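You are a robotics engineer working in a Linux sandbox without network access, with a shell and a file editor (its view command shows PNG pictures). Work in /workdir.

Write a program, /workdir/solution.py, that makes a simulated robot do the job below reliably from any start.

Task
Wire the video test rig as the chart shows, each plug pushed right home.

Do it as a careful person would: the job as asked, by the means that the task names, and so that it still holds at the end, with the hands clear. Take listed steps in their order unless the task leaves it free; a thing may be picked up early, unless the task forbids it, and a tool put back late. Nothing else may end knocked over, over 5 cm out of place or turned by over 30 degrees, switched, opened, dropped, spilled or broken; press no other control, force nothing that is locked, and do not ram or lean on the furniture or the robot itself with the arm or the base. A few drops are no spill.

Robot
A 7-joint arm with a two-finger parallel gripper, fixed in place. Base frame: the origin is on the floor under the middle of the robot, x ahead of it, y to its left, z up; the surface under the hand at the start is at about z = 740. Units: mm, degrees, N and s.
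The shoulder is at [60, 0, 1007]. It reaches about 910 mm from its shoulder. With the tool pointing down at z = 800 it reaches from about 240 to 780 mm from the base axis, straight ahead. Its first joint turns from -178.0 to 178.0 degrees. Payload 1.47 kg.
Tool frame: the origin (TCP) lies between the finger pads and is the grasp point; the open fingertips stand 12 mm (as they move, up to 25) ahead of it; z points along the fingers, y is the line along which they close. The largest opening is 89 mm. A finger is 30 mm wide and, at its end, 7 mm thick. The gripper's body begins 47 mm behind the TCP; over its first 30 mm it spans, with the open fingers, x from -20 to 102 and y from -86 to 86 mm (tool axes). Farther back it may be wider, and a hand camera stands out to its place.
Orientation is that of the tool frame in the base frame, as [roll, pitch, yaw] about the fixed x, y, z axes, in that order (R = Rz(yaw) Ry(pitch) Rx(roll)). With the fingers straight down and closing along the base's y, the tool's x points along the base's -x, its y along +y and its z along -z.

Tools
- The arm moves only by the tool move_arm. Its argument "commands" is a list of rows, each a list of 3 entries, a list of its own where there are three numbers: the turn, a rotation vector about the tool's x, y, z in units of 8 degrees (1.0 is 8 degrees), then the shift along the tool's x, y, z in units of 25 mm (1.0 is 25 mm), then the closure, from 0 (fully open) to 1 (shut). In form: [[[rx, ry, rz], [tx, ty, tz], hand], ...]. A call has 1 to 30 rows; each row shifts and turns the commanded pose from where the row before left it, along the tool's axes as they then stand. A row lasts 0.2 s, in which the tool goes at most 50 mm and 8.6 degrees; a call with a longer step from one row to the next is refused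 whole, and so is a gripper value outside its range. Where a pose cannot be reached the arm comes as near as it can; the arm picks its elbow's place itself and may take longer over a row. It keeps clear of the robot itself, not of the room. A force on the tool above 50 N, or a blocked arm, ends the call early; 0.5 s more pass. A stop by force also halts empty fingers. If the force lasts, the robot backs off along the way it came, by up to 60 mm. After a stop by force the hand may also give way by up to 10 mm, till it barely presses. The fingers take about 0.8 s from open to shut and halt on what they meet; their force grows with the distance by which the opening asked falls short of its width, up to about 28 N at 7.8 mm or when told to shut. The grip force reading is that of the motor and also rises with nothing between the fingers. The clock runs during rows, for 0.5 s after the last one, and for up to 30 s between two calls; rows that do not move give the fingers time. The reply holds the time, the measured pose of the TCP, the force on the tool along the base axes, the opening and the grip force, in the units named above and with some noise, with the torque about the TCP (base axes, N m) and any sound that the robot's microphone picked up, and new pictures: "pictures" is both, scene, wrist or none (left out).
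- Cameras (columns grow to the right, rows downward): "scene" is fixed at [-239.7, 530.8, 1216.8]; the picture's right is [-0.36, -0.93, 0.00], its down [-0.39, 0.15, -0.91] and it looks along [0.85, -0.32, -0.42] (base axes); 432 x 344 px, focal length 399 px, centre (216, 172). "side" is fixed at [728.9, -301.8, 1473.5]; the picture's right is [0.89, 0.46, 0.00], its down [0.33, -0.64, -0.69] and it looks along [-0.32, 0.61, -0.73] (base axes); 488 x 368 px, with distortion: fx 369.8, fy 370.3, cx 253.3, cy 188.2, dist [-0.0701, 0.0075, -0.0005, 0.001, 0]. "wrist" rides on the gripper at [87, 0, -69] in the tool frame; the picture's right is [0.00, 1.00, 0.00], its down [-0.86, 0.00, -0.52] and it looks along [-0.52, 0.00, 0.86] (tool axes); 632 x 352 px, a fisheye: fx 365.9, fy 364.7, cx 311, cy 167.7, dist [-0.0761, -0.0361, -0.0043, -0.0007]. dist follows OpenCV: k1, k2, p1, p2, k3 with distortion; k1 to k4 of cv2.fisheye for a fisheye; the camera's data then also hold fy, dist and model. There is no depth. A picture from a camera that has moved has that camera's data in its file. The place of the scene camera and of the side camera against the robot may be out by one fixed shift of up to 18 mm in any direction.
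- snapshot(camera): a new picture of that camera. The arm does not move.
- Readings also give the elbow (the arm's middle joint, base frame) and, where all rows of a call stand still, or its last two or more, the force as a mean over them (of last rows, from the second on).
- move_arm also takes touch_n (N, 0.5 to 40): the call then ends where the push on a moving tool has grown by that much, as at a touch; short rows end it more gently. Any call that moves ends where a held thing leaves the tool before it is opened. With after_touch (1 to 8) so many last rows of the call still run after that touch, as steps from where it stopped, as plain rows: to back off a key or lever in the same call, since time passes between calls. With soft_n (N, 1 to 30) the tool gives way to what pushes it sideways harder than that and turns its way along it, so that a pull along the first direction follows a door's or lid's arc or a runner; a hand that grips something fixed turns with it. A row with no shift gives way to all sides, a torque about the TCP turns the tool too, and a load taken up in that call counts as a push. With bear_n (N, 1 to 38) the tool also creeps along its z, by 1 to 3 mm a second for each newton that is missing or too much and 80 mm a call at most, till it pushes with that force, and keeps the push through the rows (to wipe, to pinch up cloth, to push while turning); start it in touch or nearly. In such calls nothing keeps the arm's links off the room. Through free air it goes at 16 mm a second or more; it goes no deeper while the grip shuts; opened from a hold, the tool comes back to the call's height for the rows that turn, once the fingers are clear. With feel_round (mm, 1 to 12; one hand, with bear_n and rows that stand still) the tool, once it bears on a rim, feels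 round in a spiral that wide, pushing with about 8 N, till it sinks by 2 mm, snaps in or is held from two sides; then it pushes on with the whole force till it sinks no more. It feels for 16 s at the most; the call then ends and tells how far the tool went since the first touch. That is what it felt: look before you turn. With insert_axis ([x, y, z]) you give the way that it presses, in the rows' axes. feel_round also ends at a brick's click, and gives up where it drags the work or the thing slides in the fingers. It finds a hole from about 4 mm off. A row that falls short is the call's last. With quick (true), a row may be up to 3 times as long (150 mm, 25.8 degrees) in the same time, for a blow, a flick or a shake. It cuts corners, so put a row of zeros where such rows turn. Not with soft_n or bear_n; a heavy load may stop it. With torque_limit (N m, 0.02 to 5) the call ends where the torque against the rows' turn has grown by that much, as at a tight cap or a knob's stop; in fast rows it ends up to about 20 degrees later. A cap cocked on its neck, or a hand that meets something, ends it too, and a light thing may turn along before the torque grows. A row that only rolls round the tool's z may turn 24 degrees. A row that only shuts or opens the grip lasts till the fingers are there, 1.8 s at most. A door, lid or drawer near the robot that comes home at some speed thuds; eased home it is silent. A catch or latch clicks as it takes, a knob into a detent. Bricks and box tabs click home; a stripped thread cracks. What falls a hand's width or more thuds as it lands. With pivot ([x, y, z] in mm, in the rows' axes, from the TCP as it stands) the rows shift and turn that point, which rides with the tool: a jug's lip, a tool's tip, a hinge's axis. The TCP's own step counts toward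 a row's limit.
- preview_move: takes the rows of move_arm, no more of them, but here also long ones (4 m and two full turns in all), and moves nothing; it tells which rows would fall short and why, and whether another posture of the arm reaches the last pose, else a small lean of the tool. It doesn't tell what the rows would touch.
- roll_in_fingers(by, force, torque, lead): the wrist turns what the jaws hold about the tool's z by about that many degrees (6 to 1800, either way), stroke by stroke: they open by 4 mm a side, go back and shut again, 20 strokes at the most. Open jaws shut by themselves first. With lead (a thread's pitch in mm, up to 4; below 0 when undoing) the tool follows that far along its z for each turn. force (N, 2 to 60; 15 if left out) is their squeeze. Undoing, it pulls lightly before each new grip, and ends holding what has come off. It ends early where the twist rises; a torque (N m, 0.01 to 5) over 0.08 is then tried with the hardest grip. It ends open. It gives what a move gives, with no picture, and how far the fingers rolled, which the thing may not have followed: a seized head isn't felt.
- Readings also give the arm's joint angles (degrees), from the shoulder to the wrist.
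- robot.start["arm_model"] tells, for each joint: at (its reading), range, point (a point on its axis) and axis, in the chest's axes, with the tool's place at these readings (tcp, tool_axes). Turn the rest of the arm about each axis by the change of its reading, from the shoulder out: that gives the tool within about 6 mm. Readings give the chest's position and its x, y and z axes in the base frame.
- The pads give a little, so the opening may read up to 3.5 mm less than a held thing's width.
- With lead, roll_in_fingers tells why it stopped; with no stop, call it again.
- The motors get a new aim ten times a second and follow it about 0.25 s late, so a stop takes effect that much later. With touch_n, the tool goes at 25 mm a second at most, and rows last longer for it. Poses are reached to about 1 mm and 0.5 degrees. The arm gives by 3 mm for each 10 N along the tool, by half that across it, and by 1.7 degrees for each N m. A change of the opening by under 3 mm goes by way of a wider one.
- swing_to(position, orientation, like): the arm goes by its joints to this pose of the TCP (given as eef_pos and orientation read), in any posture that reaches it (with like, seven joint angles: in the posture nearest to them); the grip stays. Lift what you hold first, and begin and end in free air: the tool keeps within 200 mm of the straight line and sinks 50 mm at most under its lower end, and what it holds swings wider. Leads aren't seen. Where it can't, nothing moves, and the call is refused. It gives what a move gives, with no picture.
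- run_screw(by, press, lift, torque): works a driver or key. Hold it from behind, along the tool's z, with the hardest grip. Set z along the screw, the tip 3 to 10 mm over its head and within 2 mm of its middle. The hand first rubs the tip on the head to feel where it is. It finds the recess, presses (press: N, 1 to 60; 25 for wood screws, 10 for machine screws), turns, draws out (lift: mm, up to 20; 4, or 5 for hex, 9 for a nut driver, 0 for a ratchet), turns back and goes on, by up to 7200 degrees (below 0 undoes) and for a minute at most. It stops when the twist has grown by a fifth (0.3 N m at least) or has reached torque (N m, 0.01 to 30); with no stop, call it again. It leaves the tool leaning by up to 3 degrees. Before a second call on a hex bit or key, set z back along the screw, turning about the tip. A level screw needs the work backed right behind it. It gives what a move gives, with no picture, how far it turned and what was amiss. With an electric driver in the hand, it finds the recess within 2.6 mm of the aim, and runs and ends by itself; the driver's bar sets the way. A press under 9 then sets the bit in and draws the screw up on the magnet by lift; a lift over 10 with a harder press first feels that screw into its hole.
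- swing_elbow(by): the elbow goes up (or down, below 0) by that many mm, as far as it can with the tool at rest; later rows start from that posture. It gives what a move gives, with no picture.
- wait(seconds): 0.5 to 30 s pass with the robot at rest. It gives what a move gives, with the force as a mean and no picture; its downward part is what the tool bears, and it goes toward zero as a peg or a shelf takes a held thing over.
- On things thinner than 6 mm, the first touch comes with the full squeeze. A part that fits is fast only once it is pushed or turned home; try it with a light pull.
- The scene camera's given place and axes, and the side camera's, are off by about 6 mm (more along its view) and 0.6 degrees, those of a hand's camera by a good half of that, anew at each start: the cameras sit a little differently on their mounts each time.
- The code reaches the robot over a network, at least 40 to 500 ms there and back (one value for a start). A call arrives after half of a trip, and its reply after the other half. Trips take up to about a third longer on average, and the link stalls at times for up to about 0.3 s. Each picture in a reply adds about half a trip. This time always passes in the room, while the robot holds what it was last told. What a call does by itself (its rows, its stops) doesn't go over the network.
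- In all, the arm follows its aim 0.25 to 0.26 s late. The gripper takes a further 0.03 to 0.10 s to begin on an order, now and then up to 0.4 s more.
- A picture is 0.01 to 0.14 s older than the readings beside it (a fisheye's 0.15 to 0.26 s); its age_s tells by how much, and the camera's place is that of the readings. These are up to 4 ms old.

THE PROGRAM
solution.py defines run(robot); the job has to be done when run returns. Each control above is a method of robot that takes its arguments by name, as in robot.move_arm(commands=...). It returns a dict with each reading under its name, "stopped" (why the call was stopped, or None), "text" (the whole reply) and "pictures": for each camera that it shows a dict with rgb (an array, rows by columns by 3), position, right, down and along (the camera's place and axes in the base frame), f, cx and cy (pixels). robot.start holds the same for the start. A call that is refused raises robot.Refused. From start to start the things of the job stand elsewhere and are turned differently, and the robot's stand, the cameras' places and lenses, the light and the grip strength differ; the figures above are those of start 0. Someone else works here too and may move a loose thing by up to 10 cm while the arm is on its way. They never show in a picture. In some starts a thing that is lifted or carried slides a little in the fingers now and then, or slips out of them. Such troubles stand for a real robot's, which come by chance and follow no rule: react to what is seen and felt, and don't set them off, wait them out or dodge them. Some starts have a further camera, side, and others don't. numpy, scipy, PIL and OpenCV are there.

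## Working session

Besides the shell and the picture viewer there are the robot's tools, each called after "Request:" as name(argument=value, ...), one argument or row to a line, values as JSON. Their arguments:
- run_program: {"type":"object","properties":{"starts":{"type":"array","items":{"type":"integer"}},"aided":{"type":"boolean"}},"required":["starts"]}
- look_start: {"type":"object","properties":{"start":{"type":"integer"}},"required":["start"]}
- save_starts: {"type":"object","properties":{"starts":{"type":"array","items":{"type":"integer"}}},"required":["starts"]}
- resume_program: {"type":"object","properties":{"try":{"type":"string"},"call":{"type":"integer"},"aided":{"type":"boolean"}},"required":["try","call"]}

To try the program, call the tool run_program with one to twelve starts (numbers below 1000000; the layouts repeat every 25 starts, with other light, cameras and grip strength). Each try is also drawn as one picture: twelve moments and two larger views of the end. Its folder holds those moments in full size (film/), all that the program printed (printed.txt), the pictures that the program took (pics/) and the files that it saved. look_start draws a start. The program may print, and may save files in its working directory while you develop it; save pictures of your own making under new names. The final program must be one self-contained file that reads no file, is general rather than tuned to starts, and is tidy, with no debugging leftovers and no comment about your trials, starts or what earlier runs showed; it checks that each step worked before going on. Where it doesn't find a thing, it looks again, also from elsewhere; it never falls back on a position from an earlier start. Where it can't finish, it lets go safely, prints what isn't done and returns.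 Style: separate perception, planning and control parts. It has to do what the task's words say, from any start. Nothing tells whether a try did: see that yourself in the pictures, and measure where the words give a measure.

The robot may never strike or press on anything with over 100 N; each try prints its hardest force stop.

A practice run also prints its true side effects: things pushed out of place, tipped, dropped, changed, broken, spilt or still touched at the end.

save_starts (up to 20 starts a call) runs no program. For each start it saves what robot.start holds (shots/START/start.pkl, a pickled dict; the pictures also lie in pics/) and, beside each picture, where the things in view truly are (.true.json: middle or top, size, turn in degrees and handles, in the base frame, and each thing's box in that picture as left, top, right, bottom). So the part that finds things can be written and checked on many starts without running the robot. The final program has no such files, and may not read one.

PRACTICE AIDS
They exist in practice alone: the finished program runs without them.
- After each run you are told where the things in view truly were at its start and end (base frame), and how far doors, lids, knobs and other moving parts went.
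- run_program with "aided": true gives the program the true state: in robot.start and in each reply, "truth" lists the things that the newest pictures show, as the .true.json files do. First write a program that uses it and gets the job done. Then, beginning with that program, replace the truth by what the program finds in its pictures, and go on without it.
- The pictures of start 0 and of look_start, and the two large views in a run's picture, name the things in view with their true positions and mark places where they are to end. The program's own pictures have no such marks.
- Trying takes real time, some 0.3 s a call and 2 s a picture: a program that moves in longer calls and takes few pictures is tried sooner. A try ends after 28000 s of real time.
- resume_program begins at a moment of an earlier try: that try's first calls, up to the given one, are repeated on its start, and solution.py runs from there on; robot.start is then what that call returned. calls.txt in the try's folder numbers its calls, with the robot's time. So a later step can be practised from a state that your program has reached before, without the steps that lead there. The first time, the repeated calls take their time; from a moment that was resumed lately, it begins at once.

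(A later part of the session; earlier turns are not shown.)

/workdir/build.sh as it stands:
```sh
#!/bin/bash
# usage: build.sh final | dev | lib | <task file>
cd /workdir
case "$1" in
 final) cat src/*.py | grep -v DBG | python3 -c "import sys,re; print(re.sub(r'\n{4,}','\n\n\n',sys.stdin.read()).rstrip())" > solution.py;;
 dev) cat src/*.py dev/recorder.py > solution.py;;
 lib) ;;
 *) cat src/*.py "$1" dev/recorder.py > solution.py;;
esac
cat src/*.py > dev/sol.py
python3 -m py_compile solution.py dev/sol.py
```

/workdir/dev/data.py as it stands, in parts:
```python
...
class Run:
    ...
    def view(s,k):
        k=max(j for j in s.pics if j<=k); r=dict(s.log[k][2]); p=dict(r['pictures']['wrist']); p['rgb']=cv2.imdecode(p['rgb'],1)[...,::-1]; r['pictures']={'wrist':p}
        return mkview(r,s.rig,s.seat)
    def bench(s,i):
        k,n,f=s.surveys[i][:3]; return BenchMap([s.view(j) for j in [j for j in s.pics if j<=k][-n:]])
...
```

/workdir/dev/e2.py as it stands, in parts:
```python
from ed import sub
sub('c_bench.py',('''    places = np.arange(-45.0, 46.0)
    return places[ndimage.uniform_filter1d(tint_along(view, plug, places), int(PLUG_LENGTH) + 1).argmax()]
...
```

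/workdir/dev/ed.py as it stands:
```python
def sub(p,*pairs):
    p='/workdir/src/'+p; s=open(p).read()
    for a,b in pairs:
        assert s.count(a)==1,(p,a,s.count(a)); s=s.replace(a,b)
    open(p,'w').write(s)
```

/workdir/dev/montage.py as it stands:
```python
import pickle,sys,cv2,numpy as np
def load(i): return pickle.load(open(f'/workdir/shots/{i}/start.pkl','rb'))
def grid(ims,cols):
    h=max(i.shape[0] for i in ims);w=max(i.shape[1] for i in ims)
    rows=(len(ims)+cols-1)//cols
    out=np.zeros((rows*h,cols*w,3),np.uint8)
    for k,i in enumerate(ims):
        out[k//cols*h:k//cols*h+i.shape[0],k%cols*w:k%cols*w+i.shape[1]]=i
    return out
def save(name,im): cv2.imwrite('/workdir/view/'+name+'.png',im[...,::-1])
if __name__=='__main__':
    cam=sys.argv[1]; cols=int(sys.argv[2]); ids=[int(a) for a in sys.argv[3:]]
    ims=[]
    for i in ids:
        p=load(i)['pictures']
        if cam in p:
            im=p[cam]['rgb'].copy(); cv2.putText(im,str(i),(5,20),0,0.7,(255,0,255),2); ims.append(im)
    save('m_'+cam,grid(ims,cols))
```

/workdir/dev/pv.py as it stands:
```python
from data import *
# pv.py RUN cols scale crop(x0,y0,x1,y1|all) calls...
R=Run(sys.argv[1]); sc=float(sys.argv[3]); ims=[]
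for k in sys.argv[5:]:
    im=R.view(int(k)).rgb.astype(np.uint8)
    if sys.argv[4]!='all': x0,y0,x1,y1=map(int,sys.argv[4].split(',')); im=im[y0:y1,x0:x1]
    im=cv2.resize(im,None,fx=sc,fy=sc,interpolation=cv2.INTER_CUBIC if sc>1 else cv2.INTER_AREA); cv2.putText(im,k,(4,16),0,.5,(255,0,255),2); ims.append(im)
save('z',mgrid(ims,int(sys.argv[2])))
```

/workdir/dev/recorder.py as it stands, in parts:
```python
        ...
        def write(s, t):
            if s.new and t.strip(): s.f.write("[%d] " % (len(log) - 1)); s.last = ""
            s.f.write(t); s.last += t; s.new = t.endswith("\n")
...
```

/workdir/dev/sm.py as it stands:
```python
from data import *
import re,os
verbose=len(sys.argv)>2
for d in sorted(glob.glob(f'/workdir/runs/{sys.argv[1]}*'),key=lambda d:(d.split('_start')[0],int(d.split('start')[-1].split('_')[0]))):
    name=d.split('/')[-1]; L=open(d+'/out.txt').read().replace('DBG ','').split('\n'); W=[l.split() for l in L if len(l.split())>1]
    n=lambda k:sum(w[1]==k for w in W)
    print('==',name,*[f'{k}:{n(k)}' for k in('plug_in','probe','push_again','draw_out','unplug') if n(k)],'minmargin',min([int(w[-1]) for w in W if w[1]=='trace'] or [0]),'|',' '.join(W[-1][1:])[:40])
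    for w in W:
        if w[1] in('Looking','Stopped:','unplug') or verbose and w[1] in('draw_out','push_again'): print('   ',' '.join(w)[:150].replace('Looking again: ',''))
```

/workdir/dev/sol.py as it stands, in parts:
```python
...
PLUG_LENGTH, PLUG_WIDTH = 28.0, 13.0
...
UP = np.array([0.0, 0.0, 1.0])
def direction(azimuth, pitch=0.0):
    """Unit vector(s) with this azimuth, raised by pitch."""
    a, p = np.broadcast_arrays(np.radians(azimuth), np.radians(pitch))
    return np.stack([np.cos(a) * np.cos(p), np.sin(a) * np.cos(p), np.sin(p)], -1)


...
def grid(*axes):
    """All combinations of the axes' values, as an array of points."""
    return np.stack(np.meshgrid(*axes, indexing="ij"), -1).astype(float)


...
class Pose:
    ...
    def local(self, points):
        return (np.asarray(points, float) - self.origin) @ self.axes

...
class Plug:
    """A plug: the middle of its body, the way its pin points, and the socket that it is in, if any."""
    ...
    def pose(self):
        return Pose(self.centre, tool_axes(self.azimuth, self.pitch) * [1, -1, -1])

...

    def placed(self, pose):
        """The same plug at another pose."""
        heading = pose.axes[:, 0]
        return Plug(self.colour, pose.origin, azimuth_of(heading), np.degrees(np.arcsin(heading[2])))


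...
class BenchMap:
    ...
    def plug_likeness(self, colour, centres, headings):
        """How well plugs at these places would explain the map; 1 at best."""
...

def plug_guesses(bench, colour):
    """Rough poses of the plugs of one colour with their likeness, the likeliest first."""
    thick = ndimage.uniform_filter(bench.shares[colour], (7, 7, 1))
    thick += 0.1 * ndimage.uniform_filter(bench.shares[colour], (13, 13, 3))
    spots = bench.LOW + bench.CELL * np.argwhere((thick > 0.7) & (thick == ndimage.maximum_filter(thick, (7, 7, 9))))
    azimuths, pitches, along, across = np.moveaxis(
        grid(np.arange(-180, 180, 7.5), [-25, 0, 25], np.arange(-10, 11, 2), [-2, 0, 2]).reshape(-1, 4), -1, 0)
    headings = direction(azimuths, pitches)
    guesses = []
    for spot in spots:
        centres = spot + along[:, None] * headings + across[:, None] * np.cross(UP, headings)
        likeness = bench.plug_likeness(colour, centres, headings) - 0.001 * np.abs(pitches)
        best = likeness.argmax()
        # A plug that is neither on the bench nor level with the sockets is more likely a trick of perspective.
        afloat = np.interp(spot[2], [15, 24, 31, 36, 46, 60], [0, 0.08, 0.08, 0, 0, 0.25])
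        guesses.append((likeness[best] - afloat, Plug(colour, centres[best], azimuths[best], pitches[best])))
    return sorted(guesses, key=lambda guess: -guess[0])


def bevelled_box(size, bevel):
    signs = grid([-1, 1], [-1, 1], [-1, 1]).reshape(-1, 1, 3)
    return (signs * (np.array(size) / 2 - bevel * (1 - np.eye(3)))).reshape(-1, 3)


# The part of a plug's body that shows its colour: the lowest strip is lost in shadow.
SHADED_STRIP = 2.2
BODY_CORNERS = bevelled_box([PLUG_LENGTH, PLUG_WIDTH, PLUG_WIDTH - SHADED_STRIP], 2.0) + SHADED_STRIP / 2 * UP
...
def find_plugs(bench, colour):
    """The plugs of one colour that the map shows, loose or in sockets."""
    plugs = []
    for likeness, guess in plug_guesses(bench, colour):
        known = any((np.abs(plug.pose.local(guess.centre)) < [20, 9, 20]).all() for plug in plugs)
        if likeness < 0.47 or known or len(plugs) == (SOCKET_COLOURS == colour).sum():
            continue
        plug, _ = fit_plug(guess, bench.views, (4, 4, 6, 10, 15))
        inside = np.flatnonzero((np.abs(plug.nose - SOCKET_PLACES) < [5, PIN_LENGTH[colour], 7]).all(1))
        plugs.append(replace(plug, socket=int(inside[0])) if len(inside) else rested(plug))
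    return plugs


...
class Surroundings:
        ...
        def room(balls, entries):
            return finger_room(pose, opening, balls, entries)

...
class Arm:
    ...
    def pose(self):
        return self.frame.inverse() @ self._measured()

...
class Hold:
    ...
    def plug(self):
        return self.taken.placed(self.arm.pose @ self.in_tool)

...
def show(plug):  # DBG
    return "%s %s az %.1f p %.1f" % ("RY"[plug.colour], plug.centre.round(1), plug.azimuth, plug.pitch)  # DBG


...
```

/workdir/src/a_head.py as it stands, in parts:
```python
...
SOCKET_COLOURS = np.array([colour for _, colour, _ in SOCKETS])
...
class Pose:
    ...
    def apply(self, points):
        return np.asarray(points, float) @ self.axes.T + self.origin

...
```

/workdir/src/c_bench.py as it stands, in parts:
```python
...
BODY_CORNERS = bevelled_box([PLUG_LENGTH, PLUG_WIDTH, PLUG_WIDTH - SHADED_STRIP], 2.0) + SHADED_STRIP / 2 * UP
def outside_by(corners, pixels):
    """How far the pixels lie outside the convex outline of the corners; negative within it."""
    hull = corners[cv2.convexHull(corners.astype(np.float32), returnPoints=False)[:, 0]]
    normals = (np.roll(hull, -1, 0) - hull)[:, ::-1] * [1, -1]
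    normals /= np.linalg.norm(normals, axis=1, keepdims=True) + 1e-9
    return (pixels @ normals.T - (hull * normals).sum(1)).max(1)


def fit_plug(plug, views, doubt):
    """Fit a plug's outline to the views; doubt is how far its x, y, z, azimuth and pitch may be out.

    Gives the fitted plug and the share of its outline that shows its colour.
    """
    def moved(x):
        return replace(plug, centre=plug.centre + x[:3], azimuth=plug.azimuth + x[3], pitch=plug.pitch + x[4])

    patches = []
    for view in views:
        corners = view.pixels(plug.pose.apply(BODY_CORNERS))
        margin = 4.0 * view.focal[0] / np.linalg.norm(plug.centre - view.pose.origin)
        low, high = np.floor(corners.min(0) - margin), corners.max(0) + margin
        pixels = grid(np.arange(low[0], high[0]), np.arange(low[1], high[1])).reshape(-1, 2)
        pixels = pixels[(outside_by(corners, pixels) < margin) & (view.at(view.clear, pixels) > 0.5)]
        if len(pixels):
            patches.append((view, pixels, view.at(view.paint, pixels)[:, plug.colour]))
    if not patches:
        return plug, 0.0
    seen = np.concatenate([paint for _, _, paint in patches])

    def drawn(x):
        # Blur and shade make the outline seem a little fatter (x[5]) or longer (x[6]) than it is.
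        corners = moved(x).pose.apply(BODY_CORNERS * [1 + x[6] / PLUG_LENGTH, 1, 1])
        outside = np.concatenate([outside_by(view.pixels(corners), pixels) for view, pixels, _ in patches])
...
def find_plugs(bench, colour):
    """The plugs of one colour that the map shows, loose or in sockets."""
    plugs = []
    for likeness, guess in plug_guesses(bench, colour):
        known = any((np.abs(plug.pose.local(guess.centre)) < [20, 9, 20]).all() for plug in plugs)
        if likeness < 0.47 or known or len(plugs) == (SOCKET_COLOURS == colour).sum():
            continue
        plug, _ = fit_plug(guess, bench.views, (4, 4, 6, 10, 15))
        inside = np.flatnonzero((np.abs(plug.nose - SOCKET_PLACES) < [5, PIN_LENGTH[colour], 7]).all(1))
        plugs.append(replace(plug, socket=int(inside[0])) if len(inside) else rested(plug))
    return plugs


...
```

Request:
run_program(
  starts=[200,201,202,203,206,208,209,213],
  aided=false,
)

```text
start 200: the program ran to its end; ended at 868 s after 364 calls; force stops 0; side effects: none; picture: runs/014_start200/film.png
truly, at the start (base frame, mm): yellow video lead middle [251.0, 396.0, 743.0]; yellow video plug middle [303.0, 494.0, 746.0], turned -41.0 degrees; yellow video plug middle [340.0, 463.0, 746.0], turned -41.0 degrees; red power lead middle [364.0, 208.0, 745.0]; red power plug middle [378.0, 314.0, 746.0], turned -17.0 degrees; red power plug middle [423.0, 301.0, 747.0], turned -22.0 degrees; red power lead middle [409.0, 197.0, 743.0]; red power plug middle [469.0, 289.0, 746.0], turned -45.0 degrees; red power plug middle [501.0, 253.0, 746.0], turned -45.0 degrees; yellow video lead middle [565.0, 74.0, 743.0]; yellow video plug middle [584.0, 184.0, 746.0], turned -23.0 degrees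; yellow video plug middle [629.0, 166.0, 746.0], turned -23.0 degrees; red power lead middle [604.0, -36.0, 743.0]; red power plug middle [626.0, 70.0, 746.0], turned -24.0 degrees; red power plug middle [670.0, 51.0, 746.0], turned -24.0 degrees; wiring chart middle [673.0, 578.0, 873.0], turned -38.0 degrees
truly, at the end (base frame, mm): yellow video lead middle [351.0, 378.0, 760.0]; yellow video plug middle [386.0, 492.0, 780.0], turned -45.0 degrees; yellow video plug middle [464.0, 414.0, 780.0], turned -45.0 degrees; red power lead middle [424.0, 318.0, 764.0]; red power plug middle [413.0, 462.0, 780.0], turned -45.0 degrees; red power plug middle [568.0, 307.0, 780.0], turned -45.0 degrees; red power lead middle [473.0, 259.0, 759.0]; red power plug middle [491.0, 384.0, 780.0], turned -45.0 degrees; red power plug middle [597.0, 278.0, 780.0], turned -44.0 degrees; yellow video lead middle [530.0, 212.0, 764.0]; yellow video plug middle [520.0, 358.0, 780.0], turned -45.0 degrees; yellow video plug middle [676.0, 202.0, 780.0], turned -45.0 degrees; red power lead middle [590.0, 138.0, 761.0]; red power plug middle [625.0, 250.0, 780.0], turned -45.0 degrees; red power plug middle [703.0, 172.0, 780.0], turned -45.0 degrees
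The rig is wired as the chart shows, with every plug home.

start 201: the program ran to its end; ended at 887 s after 378 calls; force stops 0; side effects: none; picture: runs/014_start201/film.png
truly, at the start (base frame, mm): yellow video lead middle [243.0, 384.0, 743.0]; yellow video plug middle [286.0, 486.0, 746.0], turned -35.0 degrees; yellow video plug middle [325.0, 459.0, 746.0], turned -35.0 degrees; red power lead middle [336.0, 379.0, 744.0]; red power plug middle [399.0, 483.0, 746.0], turned -37.0 degrees; red power plug middle [425.0, 426.0, 746.0], turned -47.0 degrees; red power lead middle [421.0, 315.0, 743.0]; red power plug middle [518.0, 363.0, 746.0], turned -75.0 degrees; red power plug middle [531.0, 317.0, 746.0], turned -76.0 degrees; yellow video lead middle [542.0, 129.0, 743.0]; yellow video plug middle [579.0, 238.0, 746.0], turned -30.0 degrees; yellow video plug middle [615.0, 207.0, 746.0], turned -30.0 degrees; red power lead middle [613.0, 82.0, 744.0]; red power plug middle [663.0, 173.0, 746.0], turned -45.0 degrees; red power plug middle [706.0, 148.0, 746.0], turned -43.0 degrees
truly, at the end (base frame, mm): yellow video lead middle [350.0, 449.0, 761.0]; yellow video plug middle [386.0, 563.0, 780.0], turned -45.0 degrees; yellow video plug middle [464.0, 485.0, 780.0], turned -45.0 degrees; red power lead middle [424.0, 389.0, 763.0]; red power plug middle [413.0, 533.0, 780.0], turned -45.0 degrees; red power plug middle [568.0, 378.0, 780.0], turned -45.0 degrees; red power lead middle [471.0, 331.0, 759.0]; red power plug middle [490.0, 455.0, 780.0], turned -45.0 degrees; red power plug middle [596.0, 349.0, 780.0], turned -45.0 degrees; yellow video lead middle [530.0, 283.0, 764.0]; yellow video plug middle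 [520.0, 429.0, 780.0], turned -45.0 degrees; yellow video plug middle [676.0, 273.0, 780.0], turned -45.0 degrees; red power lead middle [589.0, 209.0, 761.0]; red power plug middle [625.0, 321.0, 780.0], turned -45.0 degrees; red power plug middle [703.0, 243.0, 780.0], turned -45.0 degrees
The rig is wired as the chart shows, with every plug home.

start 202: the program ran to its end; ended at 797 s after 383 calls; force stops 0; side effects: none; picture: runs/014_start202/film.png
truly, at the start (base frame, mm): yellow video lead middle [209.0, 437.0, 743.0]; yellow video plug middle [300.0, 501.0, 746.0], turned -67.0 degrees; yellow video plug middle [319.0, 457.0, 746.0], turned -68.0 degrees; red power lead middle [308.0, 394.0, 743.0]; red power plug middle [405.0, 446.0, 746.0], turned -74.0 degrees; red power plug middle [415.0, 399.0, 746.0], turned -76.0 degrees; red power lead middle [372.0, 309.0, 743.0]; red power plug middle [472.0, 364.0, 746.0], turned -66.0 degrees; red power plug middle [474.0, 321.0, 746.0], turned -76.0 degrees; yellow video lead middle [456.0, 266.0, 743.0]; yellow video plug middle [556.0, 321.0, 746.0], turned -80.0 degrees; yellow video plug middle [564.0, 274.0, 746.0], turned -80.0 degrees; red power lead middle [696.0, 69.0, 743.0]; red power plug middle [694.0, 178.0, 746.0], turned -12.0 degrees; red power plug middle [741.0, 168.0, 746.0], turned -12.0 degrees
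truly, at the end (base frame, mm): yellow video lead middle [351.0, 448.0, 761.0]; yellow video plug middle [386.0, 563.0, 780.0], turned -45.0 degrees; yellow video plug middle [464.0, 485.0, 780.0], turned -45.0 degrees; red power lead middle [424.0, 389.0, 764.0]; red power plug middle [413.0, 533.0, 780.0], turned -45.0 degrees; red power plug middle [568.0, 378.0, 780.0], turned -45.0 degrees; red power lead middle [470.0, 333.0, 759.0]; red power plug middle [490.0, 455.0, 780.0], turned -45.0 degrees; red power plug middle [596.0, 349.0, 780.0], turned -45.0 degrees; yellow video lead middle [530.0, 283.0, 762.0]; yellow video plug middle [520.0, 429.0, 780.0], turned -45.0 degrees; yellow video plug middle [676.0, 273.0, 780.0], turned -45.0 degrees; red power lead middle [592.0, 207.0, 761.0]; red power plug middle [625.0, 321.0, 780.0], turned -45.0 degrees; red power plug middle [703.0, 243.0, 780.0], turned -44.0 degrees
The rig is wired as the chart shows, with every plug home.

start 203: the program ran to its end; ended at 885 s after 356 calls; force stops 0; side effects: none; picture: runs/014_start203/film.png
truly, at the start (base frame, mm): yellow video lead middle [148.0, 372.0, 743.0]; yellow video plug middle [233.0, 444.0, 746.0], turned -63.0 degrees; yellow video plug middle [256.0, 401.0, 746.0], turned -63.0 degrees; red power lead middle [260.0, 314.0, 743.0]; red power plug middle [352.0, 373.0, 746.0], turned -70.0 degrees; red power plug middle [368.0, 328.0, 746.0], turned -70.0 degrees; red power lead middle [402.0, 237.0, 743.0]; red power plug middle [476.0, 317.0, 746.0], turned -56.0 degrees; red power plug middle [503.0, 278.0, 746.0], turned -56.0 degrees; yellow video lead middle [403.0, 139.0, 743.0]; yellow video plug middle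 [495.0, 203.0, 746.0], turned -68.0 degrees; yellow video plug middle [512.0, 158.0, 746.0], turned -68.0 degrees; red power lead middle [566.0, 77.0, 743.0]; red power plug middle [617.0, 173.0, 746.0], turned -41.0 degrees; red power plug middle [653.0, 142.0, 746.0], turned -41.0 degrees
truly, at the end (base frame, mm): yellow video lead middle [315.0, 413.0, 761.0]; yellow video plug middle [350.0, 528.0, 780.0], turned -45.0 degrees; yellow video plug middle [428.0, 450.0, 780.0], turned -45.0 degrees; red power lead middle [388.0, 354.0, 764.0]; red power plug middle [377.0, 498.0, 780.0], turned -45.0 degrees; red power plug middle [533.0, 342.0, 780.0], turned -45.0 degrees; red power lead middle [436.0, 296.0, 759.0]; red power plug middle [455.0, 420.0, 780.0], turned -45.0 degrees; red power plug middle [561.0, 314.0, 780.0], turned -45.0 degrees; yellow video lead middle [494.0, 248.0, 763.0]; yellow video plug middle [485.0, 393.0, 780.0], turned -45.0 degrees; yellow video plug middle [640.0, 238.0, 780.0], turned -45.0 degrees; red power lead middle [554.0, 174.0, 761.0]; red power plug middle [589.0, 286.0, 780.0], turned -45.0 degrees; red power plug middle [667.0, 208.0, 780.0], turned -45.0 degrees
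The rig is wired as the chart shows, with every plug home.

start 206: the program ran to its end; ended at 809 s after 371 calls; force stops 0; side effects: none; picture: runs/014_start206/film.png
truly, at the start (base frame, mm): yellow video lead middle [287.0, 318.0, 743.0]; yellow video plug middle [331.0, 420.0, 746.0], turned -36.0 degrees; yellow video plug middle [370.0, 391.0, 746.0], turned -36.0 degrees; red power lead middle [360.0, 249.0, 743.0]; red power plug middle [406.0, 348.0, 746.0], turned -38.0 degrees; red power plug middle [444.0, 319.0, 746.0], turned -38.0 degrees; red power lead middle [428.0, 134.0, 743.0]; red power plug middle [449.0, 241.0, 746.0], turned -24.0 degrees; red power plug middle [493.0, 221.0, 746.0], turned -24.0 degrees; yellow video lead middle [564.0, 89.0, 743.0]; yellow video plug middle [613.0, 188.0, 746.0], turned -39.0 degrees; yellow video plug middle [651.0, 158.0, 746.0], turned -39.0 degrees; red power lead middle [665.0, -51.0, 743.0]; red power plug middle [683.0, 56.0, 746.0], turned -22.0 degrees; red power plug middle [727.0, 38.0, 746.0], turned -22.0 degrees
truly, at the end (base frame, mm): yellow video lead middle [386.0, 342.0, 760.0]; yellow video plug middle [421.0, 457.0, 780.0], turned -45.0 degrees; yellow video plug middle [499.0, 379.0, 780.0], turned -45.0 degrees; red power lead middle [460.0, 282.0, 763.0]; red power plug middle [448.0, 427.0, 780.0], turned -45.0 degrees; red power plug middle [604.0, 272.0, 780.0], turned -45.0 degrees; red power lead middle [509.0, 222.0, 759.0]; red power plug middle [526.0, 349.0, 780.0], turned -44.0 degrees; red power plug middle [632.0, 243.0, 780.0], turned -45.0 degrees; yellow video lead middle [564.0, 178.0, 763.0]; yellow video plug middle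 [556.0, 323.0, 780.0], turned -45.0 degrees; yellow video plug middle [711.0, 167.0, 780.0], turned -45.0 degrees; red power lead middle [624.0, 104.0, 760.0]; red power plug middle [660.0, 215.0, 780.0], turned -46.0 degrees; red power plug middle [738.0, 137.0, 779.0], turned -45.0 degrees
The rig is wired as the chart shows, with every plug home.

start 208: the program ran to its end; ended at 817 s after 365 calls; force stops 0; side effects: none; picture: runs/014_start208/film.png
truly, at the start (base frame, mm): yellow video lead middle [205.0, 401.0, 743.0]; yellow video plug middle [301.0, 457.0, 746.0], turned -72.0 degrees; yellow video plug middle [316.0, 412.0, 746.0], turned -72.0 degrees; red power lead middle [329.0, 265.0, 743.0]; red power plug middle [417.0, 329.0, 746.0], turned -67.0 degrees; red power plug middle [436.0, 285.0, 746.0], turned -67.0 degrees; red power lead middle [490.0, 142.0, 743.0]; red power plug middle [505.0, 245.0, 746.0], turned -11.0 degrees; red power plug middle [552.0, 236.0, 746.0], turned -11.0 degrees; yellow video lead middle [517.0, 46.0, 743.0]; yellow video plug middle [549.0, 152.0, 746.0], turned -29.0 degrees; yellow video plug middle [591.0, 129.0, 746.0], turned -29.0 degrees; red power lead middle [609.0, 55.0, 743.0]; red power plug middle [681.0, 142.0, 746.0], turned -76.0 degrees; red power plug middle [692.0, 95.0, 746.0], turned -76.0 degrees
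truly, at the end (base frame, mm): yellow video lead middle [386.0, 342.0, 761.0]; yellow video plug middle [421.0, 457.0, 780.0], turned -45.0 degrees; yellow video plug middle [499.0, 379.0, 780.0], turned -45.0 degrees; red power lead middle [459.0, 283.0, 763.0]; red power plug middle [448.0, 427.0, 780.0], turned -45.0 degrees; red power plug middle [603.0, 272.0, 780.0], turned -45.0 degrees; red power lead middle [500.0, 232.0, 760.0]; red power plug middle [526.0, 349.0, 780.0], turned -45.0 degrees; red power plug middle [632.0, 243.0, 780.0], turned -45.0 degrees; yellow video lead middle [565.0, 176.0, 765.0]; yellow video plug middle [556.0, 323.0, 780.0], turned -45.0 degrees; yellow video plug middle [711.0, 167.0, 780.0], turned -45.0 degrees; red power lead middle [651.0, 88.0, 761.0]; red power plug middle [660.0, 215.0, 780.0], turned -45.0 degrees; red power plug middle [738.0, 137.0, 780.0], turned -45.0 degrees
The rig is wired as the chart shows, with every plug home.

start 209: the program ran to its end; ended at 807 s after 359 calls; force stops 0; side effects: none; picture: runs/014_start209/film.png
truly, at the start (base frame, mm): yellow video lead middle [317.0, 312.0, 743.0]; yellow video plug middle [344.0, 420.0, 746.0], turned -26.0 degrees; yellow video plug middle [387.0, 398.0, 746.0], turned -26.0 degrees; red power lead middle [458.0, 276.0, 746.0]; red power plug middle [492.0, 380.0, 746.0], turned -29.0 degrees; red power plug middle [534.0, 356.0, 746.0], turned -29.0 degrees; red power lead middle [426.0, 213.0, 743.0]; red power plug middle [514.0, 276.0, 746.0], turned -67.0 degrees; red power plug middle [533.0, 232.0, 746.0], turned -67.0 degrees; yellow video lead middle [598.0, 90.0, 744.0]; yellow video plug middle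 [590.0, 201.0, 746.0], turned -7.0 degrees; yellow video plug middle [637.0, 194.0, 747.0], turned -10.0 degrees; red power lead middle [655.0, 59.0, 744.0]; red power plug middle [734.0, 132.0, 746.0], turned -59.0 degrees; red power plug middle [761.0, 92.0, 746.0], turned -59.0 degrees
truly, at the end (base frame, mm): yellow video lead middle [421.0, 377.0, 760.0]; yellow video plug middle [456.0, 492.0, 779.0], turned -45.0 degrees; yellow video plug middle [534.0, 415.0, 780.0], turned -45.0 degrees; red power lead middle [492.0, 321.0, 762.0]; red power plug middle [483.0, 462.0, 780.0], turned -44.0 degrees; red power plug middle [639.0, 307.0, 780.0], turned -45.0 degrees; red power lead middle [544.0, 259.0, 759.0]; red power plug middle [561.0, 385.0, 780.0], turned -45.0 degrees; red power plug middle [667.0, 279.0, 780.0], turned -45.0 degrees; yellow video lead middle [606.0, 211.0, 769.0]; yellow video plug middle [591.0, 358.0, 780.0], turned 109.0 degrees; yellow video plug middle [746.0, 203.0, 780.0], turned -46.0 degrees; red power lead middle [654.0, 152.0, 767.0]; red power plug middle [696.0, 250.0, 780.0], turned -45.0 degrees; red power plug middle [773.0, 173.0, 780.0], turned -45.0 degrees
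The rig is wired as the chart shows, with every plug home.

start 213: the program ran to its end; ended at 342 s after 121 calls; force stops 0; side effects: none; picture: runs/014_start213/film.png
truly, at the start (base frame, mm): yellow video lead middle [295.0, 303.0, 744.0]; yellow video plug middle [321.0, 413.0, 746.0], turned -26.0 degrees; yellow video plug middle [367.0, 387.0, 747.0], turned -28.0 degrees; red power lead middle [349.0, 327.0, 743.0]; red power plug middle [449.0, 368.0, 746.0], turned -79.0 degrees; red power plug middle [458.0, 321.0, 746.0], turned -80.0 degrees; red power lead middle [430.0, 173.0, 744.0]; red power plug middle [489.0, 262.0, 746.0], turned -44.0 degrees; red power plug middle [525.0, 230.0, 746.0], turned -49.0 degrees; yellow video lead middle [485.0, 168.0, 743.0]; yellow video plug middle [588.0, 227.0, 746.0], turned -72.0 degrees; yellow video plug middle [589.0, 172.0, 746.0], turned -69.0 degrees; red power lead middle [597.0, -19.0, 743.0]; red power plug middle [631.0, 85.0, 746.0], turned -31.0 degrees; red power plug middle [672.0, 60.0, 746.0], turned -31.0 degrees
truly, at the end (base frame, mm): yellow video lead middle [292.0, 309.0, 745.0]; yellow video plug middle [321.0, 413.0, 746.0], turned -26.0 degrees; yellow video plug middle [348.0, 403.0, 748.0], turned -19.0 degrees; red power lead middle [358.0, 334.0, 750.0]; red power plug middle [448.0, 427.0, 780.0], turned -46.0 degrees; red power plug middle [458.0, 321.0, 746.0], turned -78.0 degrees; red power lead middle [396.0, 212.0, 743.0]; red power plug middle [486.0, 265.0, 746.0], turned -64.0 degrees; red power plug middle [494.0, 253.0, 746.0], turned -62.0 degrees; yellow video lead middle [478.0, 210.0, 753.0]; yellow video plug middle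 [556.0, 323.0, 780.0], turned -45.0 degrees; yellow video plug middle [595.0, 174.0, 746.0], turned -85.0 degrees; red power lead middle [597.0, -19.0, 743.0]; red power plug middle [631.0, 85.0, 746.0], turned -31.0 degrees; red power plug middle [672.0, 60.0, 746.0], turned -31.0 degrees
Not done: CAMERA VIDEO, CONTROLLER CAM, CONTROLLER DC IN, CONTROLLER VTX, POWER 5 V, POWER 12 V, POWER 9 V, TRANSMITTER VIDEO, TRANSMITTER DC IN.
```

```bash
cd /workdir/dev && python3 sm.py 014 v; cut -c1-200 ../runs/014_start213/out.txt; ls ../runs/014_start209 ../runs/014_start209/film
```

```text
== 014_start200 plug_in:10 probe:10 minmargin 19 | The rig is wired as the chart shows, wit
== 014_start201 plug_in:10 probe:10 minmargin 74 | The rig is wired as the chart shows, wit
== 014_start202 plug_in:10 probe:10 minmargin 89 | The rig is wired as the chart shows, wit
== 014_start203 plug_in:10 probe:10 minmargin 78 | The rig is wired as the chart shows, wit
== 014_start206 plug_in:10 probe:11 minmargin 32 | The rig is wired as the chart shows, wit
== 014_start208 plug_in:10 probe:10 minmargin 29 | The rig is wired as the chart shows, wit
== 014_start209 plug_in:10 probe:10 minmargin 36 | The rig is wired as the chart shows, wit
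== 014_start213 plug_in:2 probe:2 minmargin 88 | Not done: CAMERA VIDEO, CONTROLLER CAM, 
    [121] Stopped: not all plugs are to be seen.
[12] DBG rig [429.74 465.48 740.05] 45.00733212355015 [ 83.02   2.69 -72.25] 0.05545527608408918
[23] DBG trace 0 [10, 9, 16] margin 88
[23] DBG trace 1 [15, 11] margin 93
[23] DBG gaps 
[26] DBG plug_in R [ 82.5 -55.    6.5] az 55.3 p 0.0 -> 1
[29] DBG close R [ 82.6 -55.1   7. ] az 55.6 p 0.7 0.95
[29] DBG grasp [0. 0. 0.] 24 [0. 0. 0.] 21.3 [0. 0. 0.]
[38] DBG down [ 0.21  0.44 -0.72] False [0.42 0.14 0.5 ]
[40] DBG hold 13.1 [-0.6  0.1] [-0.09 -0.08  0.09]
[42] DBG carried [ 0.4 -0. ] 13.1 [-0.01  0.03 -0.33]
[46] DBG probe 0 0 [-0.33 -5.74  0.6 ] [ 0.51 -5.54  2.05] 0.2
[48] DBG push True [39.63 -0.11 40.47] [  2.61 -13.08   2.3 ] False 0
[50] DBG pushed 1 0.4 [39.58 -0.23 40.52] [ 2.84  1.24 -2.83]
[62] DBG trace 0 [17, 11, 8] margin 113
[62] DBG trace 1 [16, 11] margin 119
[62] DBG gaps 1:0.2
[65] DBG plug_in Y [279.4 -59.    6.5] az 62.6 p 0.0 -> 4
[68] DBG close Y [279.5 -59.2   6.6] az 62.9 p 0.2 0.95
[68] DBG grasp [0. 0. 0.] 24 [0. 0. 0.] 12.2 [0. 0. 0.]
[74] DBG down [-0.25 -0.52  0.58] False [-0.57  0.    0.8 ]
[76] DBG hold 12.7 [-0.5  0.3] [0.11 0.06 0.14]
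[78] DBG carried [ 0.4 -0. ] 12.7 [ 0.01 -0.01 -0.4 ]
[81] DBG probe 0 0 [-0.43 -5.06 -0.05] [-0.24 -6.99  0.99] 0.4
[83] DBG push True [189.97   0.12  38.95] [  0.49 -21.     6.2 ] False 0
[85] DBG pushed 4 -0.4 [189.97   0.15  39.  ] [ 0.94 -7.91  3.09]
[97] DBG trace 1 [7, 12] margin 125
[109] DBG trace 1 [7, 10] margin 127
[121] DBG trace 1 [8, 10] margin 127
[121] Stopped: not all plugs are to be seen.
[121] Not done: CAMERA VIDEO, CONTROLLER CAM, CONTROLLER DC IN, CONTROLLER VTX, POWER 5 V, POWER 12 V, POWER 9 V, TRANSMITTER VIDEO, TRANSMITTER DC IN.
../runs/014_start209:
calls.txt
film
film.png
log.pkl
notes.pkl
out.txt
pics
printed.txt
solution.py

../runs/014_start209/film:
00_0s.png
01_35s.png
02_59s.png
03_98s.png
04_142s.png
05_203s.png
06_255s.png
07_358s.png
08_499s.png
09_649s.png
10_720s.png
11_807s.png
```

```bash
cd /workdir/dev && cat > t21.py <<'EOF'
from data import *
R=Run('014_start213'); print(R.pics, [s[:2] for s in R.surveys])
ks=[k for k in R.pics if 50<k<=97]
ims=[]
for k in [ks[1],ks[5],ks[-6],ks[-2]]:
    im=R.view(k).rgb.astype(np.uint8).copy(); cv2.putText(im,str(k),(4,16),0,.5,(255,0,255),2); ims.append(im)
save('z',mgrid(ims,2))
B=R.bench(2)
for l,g in plug_guesses(B,0): print(round(l,2),show(g))
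for p in find_plugs(B,0): print(show(p))
EOF
python3 t21.py
```

```text
[0, 4, 5, 6, 7, 8, 9, 10, 11, 12, 13, 17, 18, 19, 20, 21, 22, 23, 27, 28, 29, 40, 42, 46, 50, 56, 57, 58, 59, 60, 61, 62, 66, 67, 68, 76, 78, 81, 85, 91, 92, 93, 94, 95, 96, 97, 98, 99, 100, 101, 102, 103, 104, 105, 106, 107, 108, 109, 110, 111, 112, 113, 114, 115, 116, 117, 118, 119, 120, 121] [(23, 7), (62, 7), (97, 7), (109, 12), (121, 12)]
0.92 R [121.8 -82.6   6.5] az 52.5 p 0.0
0.92 R [ 411.  -127.5    6.5] az 105.0 p 0.0
0.89 R [ 458.  -115.9    6.5] az 105.0 p 0.0
0.89 R [ 38.5 -14.5  42.5] az 90.0 p 0.0
0.69 R [ 193.8 -104.3   15.5] az 67.5 p 0.0
0.31 R [ 37.5 -16.5  78.5] az 90.0 p 0.0
0.26 R [ 399.  -418.5   69.5] az -15.0 p 0.0
0.23 R [ 406.7 -424.    65. ] az -30.0 p 0.0
0.22 R [ 391.5 -415.5   74. ] az -30.0 p 0.0
0.2 R [ 386.  -415.    78.5] az -37.5 p 0.0
0.15 R [ 412.5 -426.    60.5] az -30.0 p 0.0
R [122.1 -82.1   6.5] az 56.8 p 0.0
R [ 411.2 -127.2    6.5] az 104.5 p 0.0
R [ 457.8 -115.6    6.5] az 103.9 p 0.0
R [ 39.4 -13.6  40.3] az 89.4 p -1.0
R [ 190.7 -103.6    6.5] az 75.6 p 0.0
```

View /workdir/view/z.png

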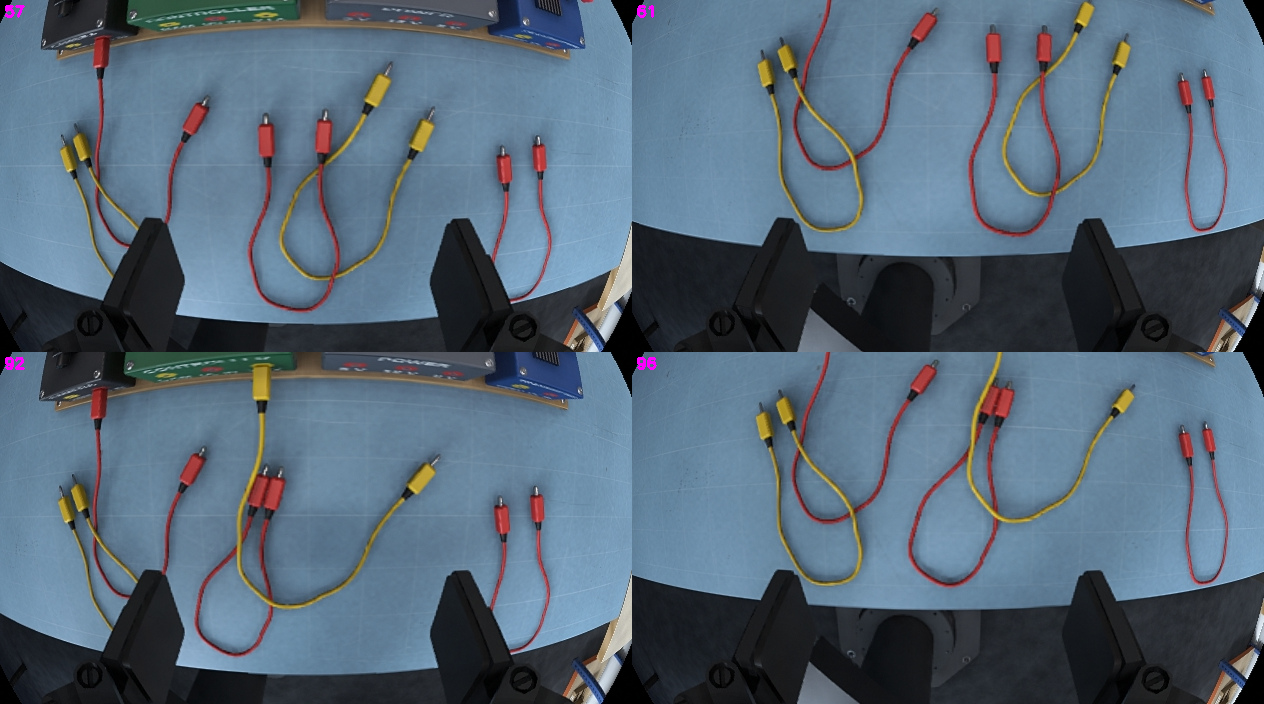

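```bash
cd /workdir/dev && python3 pv.py 014_start209 1 2.0 100,0,560,160 354 353 355
```

```text
(no output)
```

View /workdir/view/z.png

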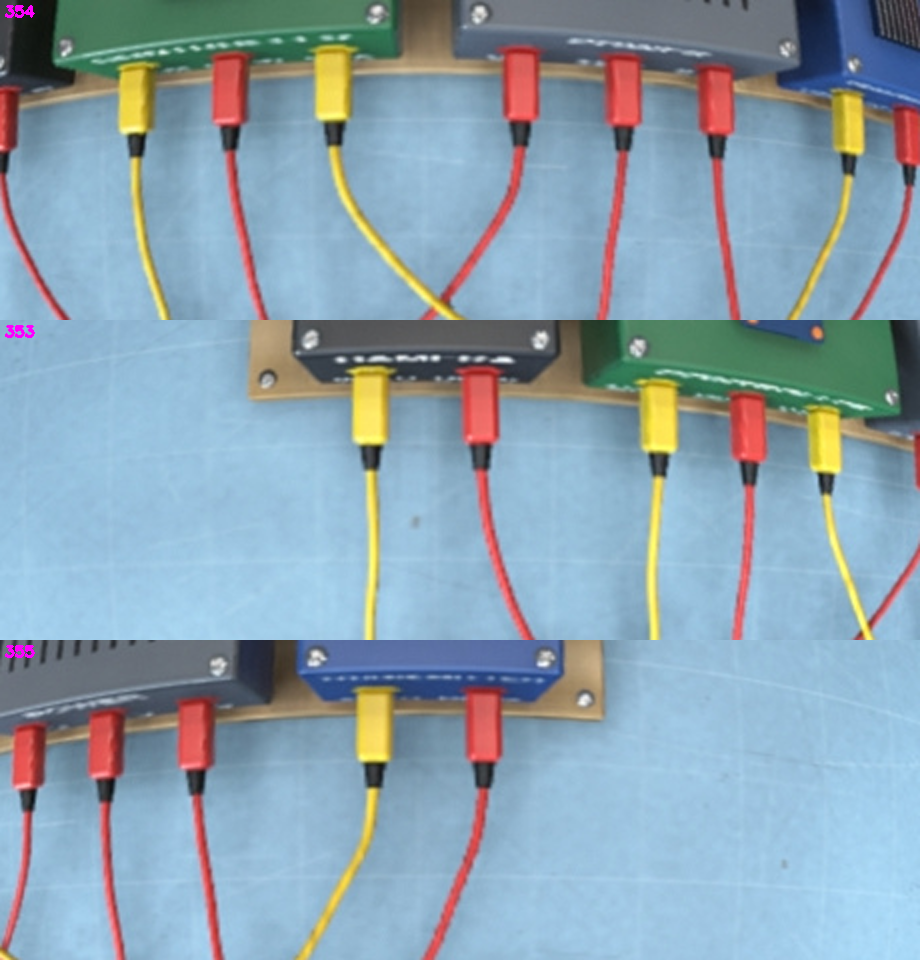

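```bash
cd /workdir/dev && cp -r ../src ../old/src_014 && cp sol.py sol_old.py && cat > e4.py <<'EOF'
from ed import sub
s=open('/workdir/src/c_bench.py').read()
a=s.index('def plug_guesses'); b=s.index('def bevelled_box')
s=s[:a]+'''def plug_guesses(bench, colour):
    """Rough poses of the plugs of one colour with their likeness, the likeliest first."""
    thick = ndimage.uniform_filter(bench.shares[colour], (7, 7, 1))
    thick += 0.1 * ndimage.uniform_filter(bench.shares[colour], (13, 13, 3))
    spots = bench.LOW + bench.CELL * np.argwhere((thick > 0.7) & (thick == ndimage.maximum_filter(thick, (7, 7, 9))))
    azimuths, stance, along, across = grid(np.arange(-180, 180, 7.5), range(4), np.arange(-10, 11, 2),
                                           np.arange(-8, 9, 2)).reshape(-1, 4).T
    pitches, on_bench = np.choose(stance.astype(int), [0, 0, -25, 25]), stance == 0
    headings = direction(azimuths, pitches)
    guesses = []
    for spot in spots:
        centres = spot + along[:, None] * headings + across[:, None] * np.cross(UP, headings)
        centres[on_bench, 2] = PLUG_WIDTH / 2
        # A plug that is neither on the bench nor level with the sockets is more likely a trick of perspective.
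        afloat = np.interp(centres[:, 2], [15, 24, 31, 36, 46, 60], [0, 0.08, 0.08, 0, 0, 0.25])
        likeness = bench.plug_likeness(colour, centres, headings) - 0.001 * np.abs(pitches) - afloat
        # Two plugs that touch make a single spot.
        for _ in range(2):
            best = likeness.argmax()
            guess = Plug(colour, centres[best], azimuths[best], pitches[best])
            guesses.append((likeness[best], guess))
            likeness[guess.crowds(centres)] = -np.inf
    return sorted(guesses, key=lambda guess: -guess[0])


'''+s[b:]
open('/workdir/src/c_bench.py','w').write(s)
sub('c_bench.py',('''    def placed(self, pose):
''','''    def crowds(self, centres):
        """Whether another plug with its middle at these places could not be told from this one."""
        return (np.abs(self.pose.local(centres)) < [20, 9, 20]).all(-1)

    def placed(self, pose):
'''),('''        known = any((np.abs(plug.pose.local(guess.centre)) < [20, 9, 20]).all() for plug in plugs)
''','''        known = any(plug.crowds(guess.centre) for plug in plugs)
'''))
EOF
python3 e4.py; cd ..; ./build.sh lib; cd dev; cat > t21.py <<'EOF'
from data import *
R=Run('014_start213')
for t,y in(([486,265,746.5],-64),([494,253,746.5],-62)): print(R.rig.local(t),y+135)
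for i in(2,3):
    B=R.bench(i); t=time.time()
    G=plug_guesses(B,0); print(time.time()-t,len(G))
    for l,g in G[:11]: print(round(l,2),show(g))
    for p in find_plugs(B,0): print(show(p))
EOF
python3 t21.py
```

```text
[ 181.53 -102.      6.45] 71
[ 195.67 -104.83    6.45] 73
0.537182092666626 22
0.92 R [121.8 -82.6   6.5] az 52.5 p 0.0
0.92 R [ 411.  -127.5    6.5] az 105.0 p 0.0
0.89 R [ 458.  -115.9    6.5] az 105.0 p 0.0
0.89 R [ 38.5 -14.5  42.5] az 90.0 p 0.0
0.77 R [ 195.7 -105.     6.5] az 67.5 p 0.0
0.65 R [ 183.8 -103.6    6.5] az 105.0 p 0.0
0.53 R [ 47.6 -14.7  42.5] az -135.0 p 0.0
0.43 R [ 41.5 -10.5   6.5] az 90.0 p 0.0
0.37 R [ 420.3 -123.8    6.5] az 75.0 p 0.0
0.31 R [ 37.5 -16.5  78.5] az 90.0 p 0.0
0.29 R [ 447.6 -115.4    6.5] az 135.0 p 0.0
R [122.1 -82.1   6.5] az 56.8 p 0.0
R [ 411.2 -127.2    6.5] az 104.5 p 0.0
R [ 457.8 -115.6    6.5] az 103.9 p 0.0
R [ 39.4 -13.6  40.3] az 89.4 p -1.0
R [ 193.4 -104.2    7.5] az 71.2 p -4.0
R [ 187.5 -103.5    6.5] az 77.2 p 0.0
0.5013129711151123 20
0.91 R [ 411.  -127.5    6.5] az 105.0 p 0.0
0.91 R [123.  -81.    6.5] az 60.0 p 0.0
0.89 R [ 458.  -115.9    6.5] az 105.0 p 0.0
0.88 R [ 40.5 -14.5  42.5] az 90.0 p 0.0
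0.74 R [ 195.7 -104.3    6.5] az 67.5 p 0.0
0.64 R [ 184.  -103.3    6.5] az 97.5 p 0.0
0.49 R [31.2 -6.8 42.5] az -165.0 p 0.0
0.37 R [ 419.7 -122.6    6.5] az 82.5 p 0.0
0.37 R [ 41.5 -11.5   6.5] az 90.0 p 0.0
0.31 R [ 37.5 -17.5  78.5] az 90.0 p 0.0
0.3 R [115.  -75.    6.5] az 90.0 p 0.0
R [ 411.3 -127.3    6.5] az 104.3 p 0.0
R [122.3 -82.1   6.5] az 56.7 p 0.0
R [ 457.9 -115.6    6.5] az 103.9 p 0.0
R [ 39.6 -13.3  40.3] az 89.2 p -2.2
R [ 193.1 -104.1    7.3] az 71.6 p -3.1
```

```bash
cd /workdir/dev && cat > e5.py <<'EOF'
from ed import sub
sub('c_bench.py',('''    def crowds(self, centres):
        """Whether another plug with its middle at these places could not be told from this one."""
        return (np.abs(self.pose.local(centres)) < [20, 9, 20]).all(-1)
''','''    def overlaps(self, centres, headings):
        """Whether other plugs at these places would take up some of this one's room."""
        points = np.array([centres + along * headings for along in (-9, 0, 9)])
        return (np.abs(self.pose.local(points)) < [16, 10, 20]).all(-1).any(0)
'''),
('guess.crowds(centres)','guess.overlaps(centres, headings)'),
('''def fit_plug(plug, views, doubt):
    """Fit a plug's outline to the views; doubt is how far its x, y, z, azimuth and pitch may be out.

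    Gives the fitted plug and the share of its outline that shows its colour.
''','''def fit_plug(plug, views, doubt, neighbours=()):
    """Fit a plug's outline to the views; doubt is how far its x, y, z, azimuth and pitch may be out.

    What the neighbours cover is left out.  Gives the fitted plug and the share of its outline that shows its colour.
'''),
('''        if len(pixels):
''','''        for other in neighbours:
            pixels = pixels[outside_by(view.pixels(other.pose.apply(BODY_CORNERS)), pixels) > margin / 4]
        if len(pixels):
'''),
('''    plugs = []
    for likeness, guess in plug_guesses(bench, colour):
        known = any(plug.crowds(guess.centre) for plug in plugs)
        if likeness < 0.47 or known or len(plugs) == (SOCKET_COLOURS == colour).sum():
            continue
        plug, _ = fit_plug(guess, bench.views, (4, 4, 6, 10, 15))
''','''    guesses, plugs = [], []
    for likeness, guess in plug_guesses(bench, colour):
        known = any(other.overlaps(guess.centre, guess.heading) for other in guesses)
        if likeness > 0.47 and not known and len(guesses) < (SOCKET_COLOURS == colour).sum():
            guesses.append(guess)
    for guess in guesses:
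        plug, _ = fit_plug(guess, bench.views, (4, 4, 6, 10, 15), [other for other in guesses if other is not guess])
'''))
EOF
python3 e5.py; cd ..; ./build.sh lib; cd dev; python3 t21.py
```

```text
[ 181.53 -102.      6.45] 71
[ 195.67 -104.83    6.45] 73
0.7009224891662598 22
0.92 R [121.8 -82.6   6.5] az 52.5 p 0.0
0.92 R [ 411.  -127.5    6.5] az 105.0 p 0.0
0.89 R [ 458.  -115.9    6.5] az 105.0 p 0.0
0.89 R [ 38.5 -14.5  42.5] az 90.0 p 0.0
0.77 R [ 195.7 -105.     6.5] az 67.5 p 0.0
0.62 R [ 183.1 -103.     6.5] az 60.0 p 0.0
0.43 R [ 41.5 -10.5   6.5] az 90.0 p 0.0
0.43 R [ 40.5 -10.5   6.5] az 90.0 p 0.0
0.31 R [ 37.5 -16.5  78.5] az 90.0 p 0.0
0.26 R [ 399.  -418.5   69.5] az -15.0 p 0.0
0.23 R [ 406.7 -424.    65. ] az -30.0 p 0.0
R [122.1 -82.1   6.5] az 56.8 p 0.0
R [ 411.2 -127.2    6.5] az 104.5 p 0.0
R [ 457.8 -115.6    6.5] az 103.9 p 0.0
R [ 39.4 -13.6  40.3] az 89.4 p -1.0
R [ 194.9 -104.4    6.5] az 73.1 p 0.0
R [ 182.7 -102.1    6.5] az 67.7 p 0.0
0.7242343425750732 20
0.91 R [ 411.  -127.5    6.5] az 105.0 p 0.0
0.91 R [123.  -81.    6.5] az 60.0 p 0.0
0.89 R [ 458.  -115.9    6.5] az 105.0 p 0.0
0.88 R [ 40.5 -14.5  42.5] az 90.0 p 0.0
0.74 R [ 195.7 -104.3    6.5] az 67.5 p 0.0
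0.61 R [ 183.1 -103.4    6.5] az 67.5 p 0.0
0.37 R [40.4 -2.3  6.5] az -165.0 p 0.0
0.37 R [ 41.5 -11.5   6.5] az 90.0 p 0.0
0.31 R [ 37.5 -17.5  78.5] az 90.0 p 0.0
0.24 R [ 395.2 -419.2   69.5] az -15.0 p 0.0
0.21 R [ 394.4 -419.1   74. ] az -15.0 p 0.0
R [ 411.3 -127.3    6.5] az 104.3 p 0.0
R [122.3 -82.1   6.5] az 56.7 p 0.0
R [ 457.9 -115.6    6.5] az 103.9 p 0.0
R [ 39.6 -13.3  40.3] az 89.2 p -2.2
R [ 195.3 -104.4    6.5] az 72.8 p 0.0
R [ 183.  -102.2    6.5] az 69.6 p 0.0
```

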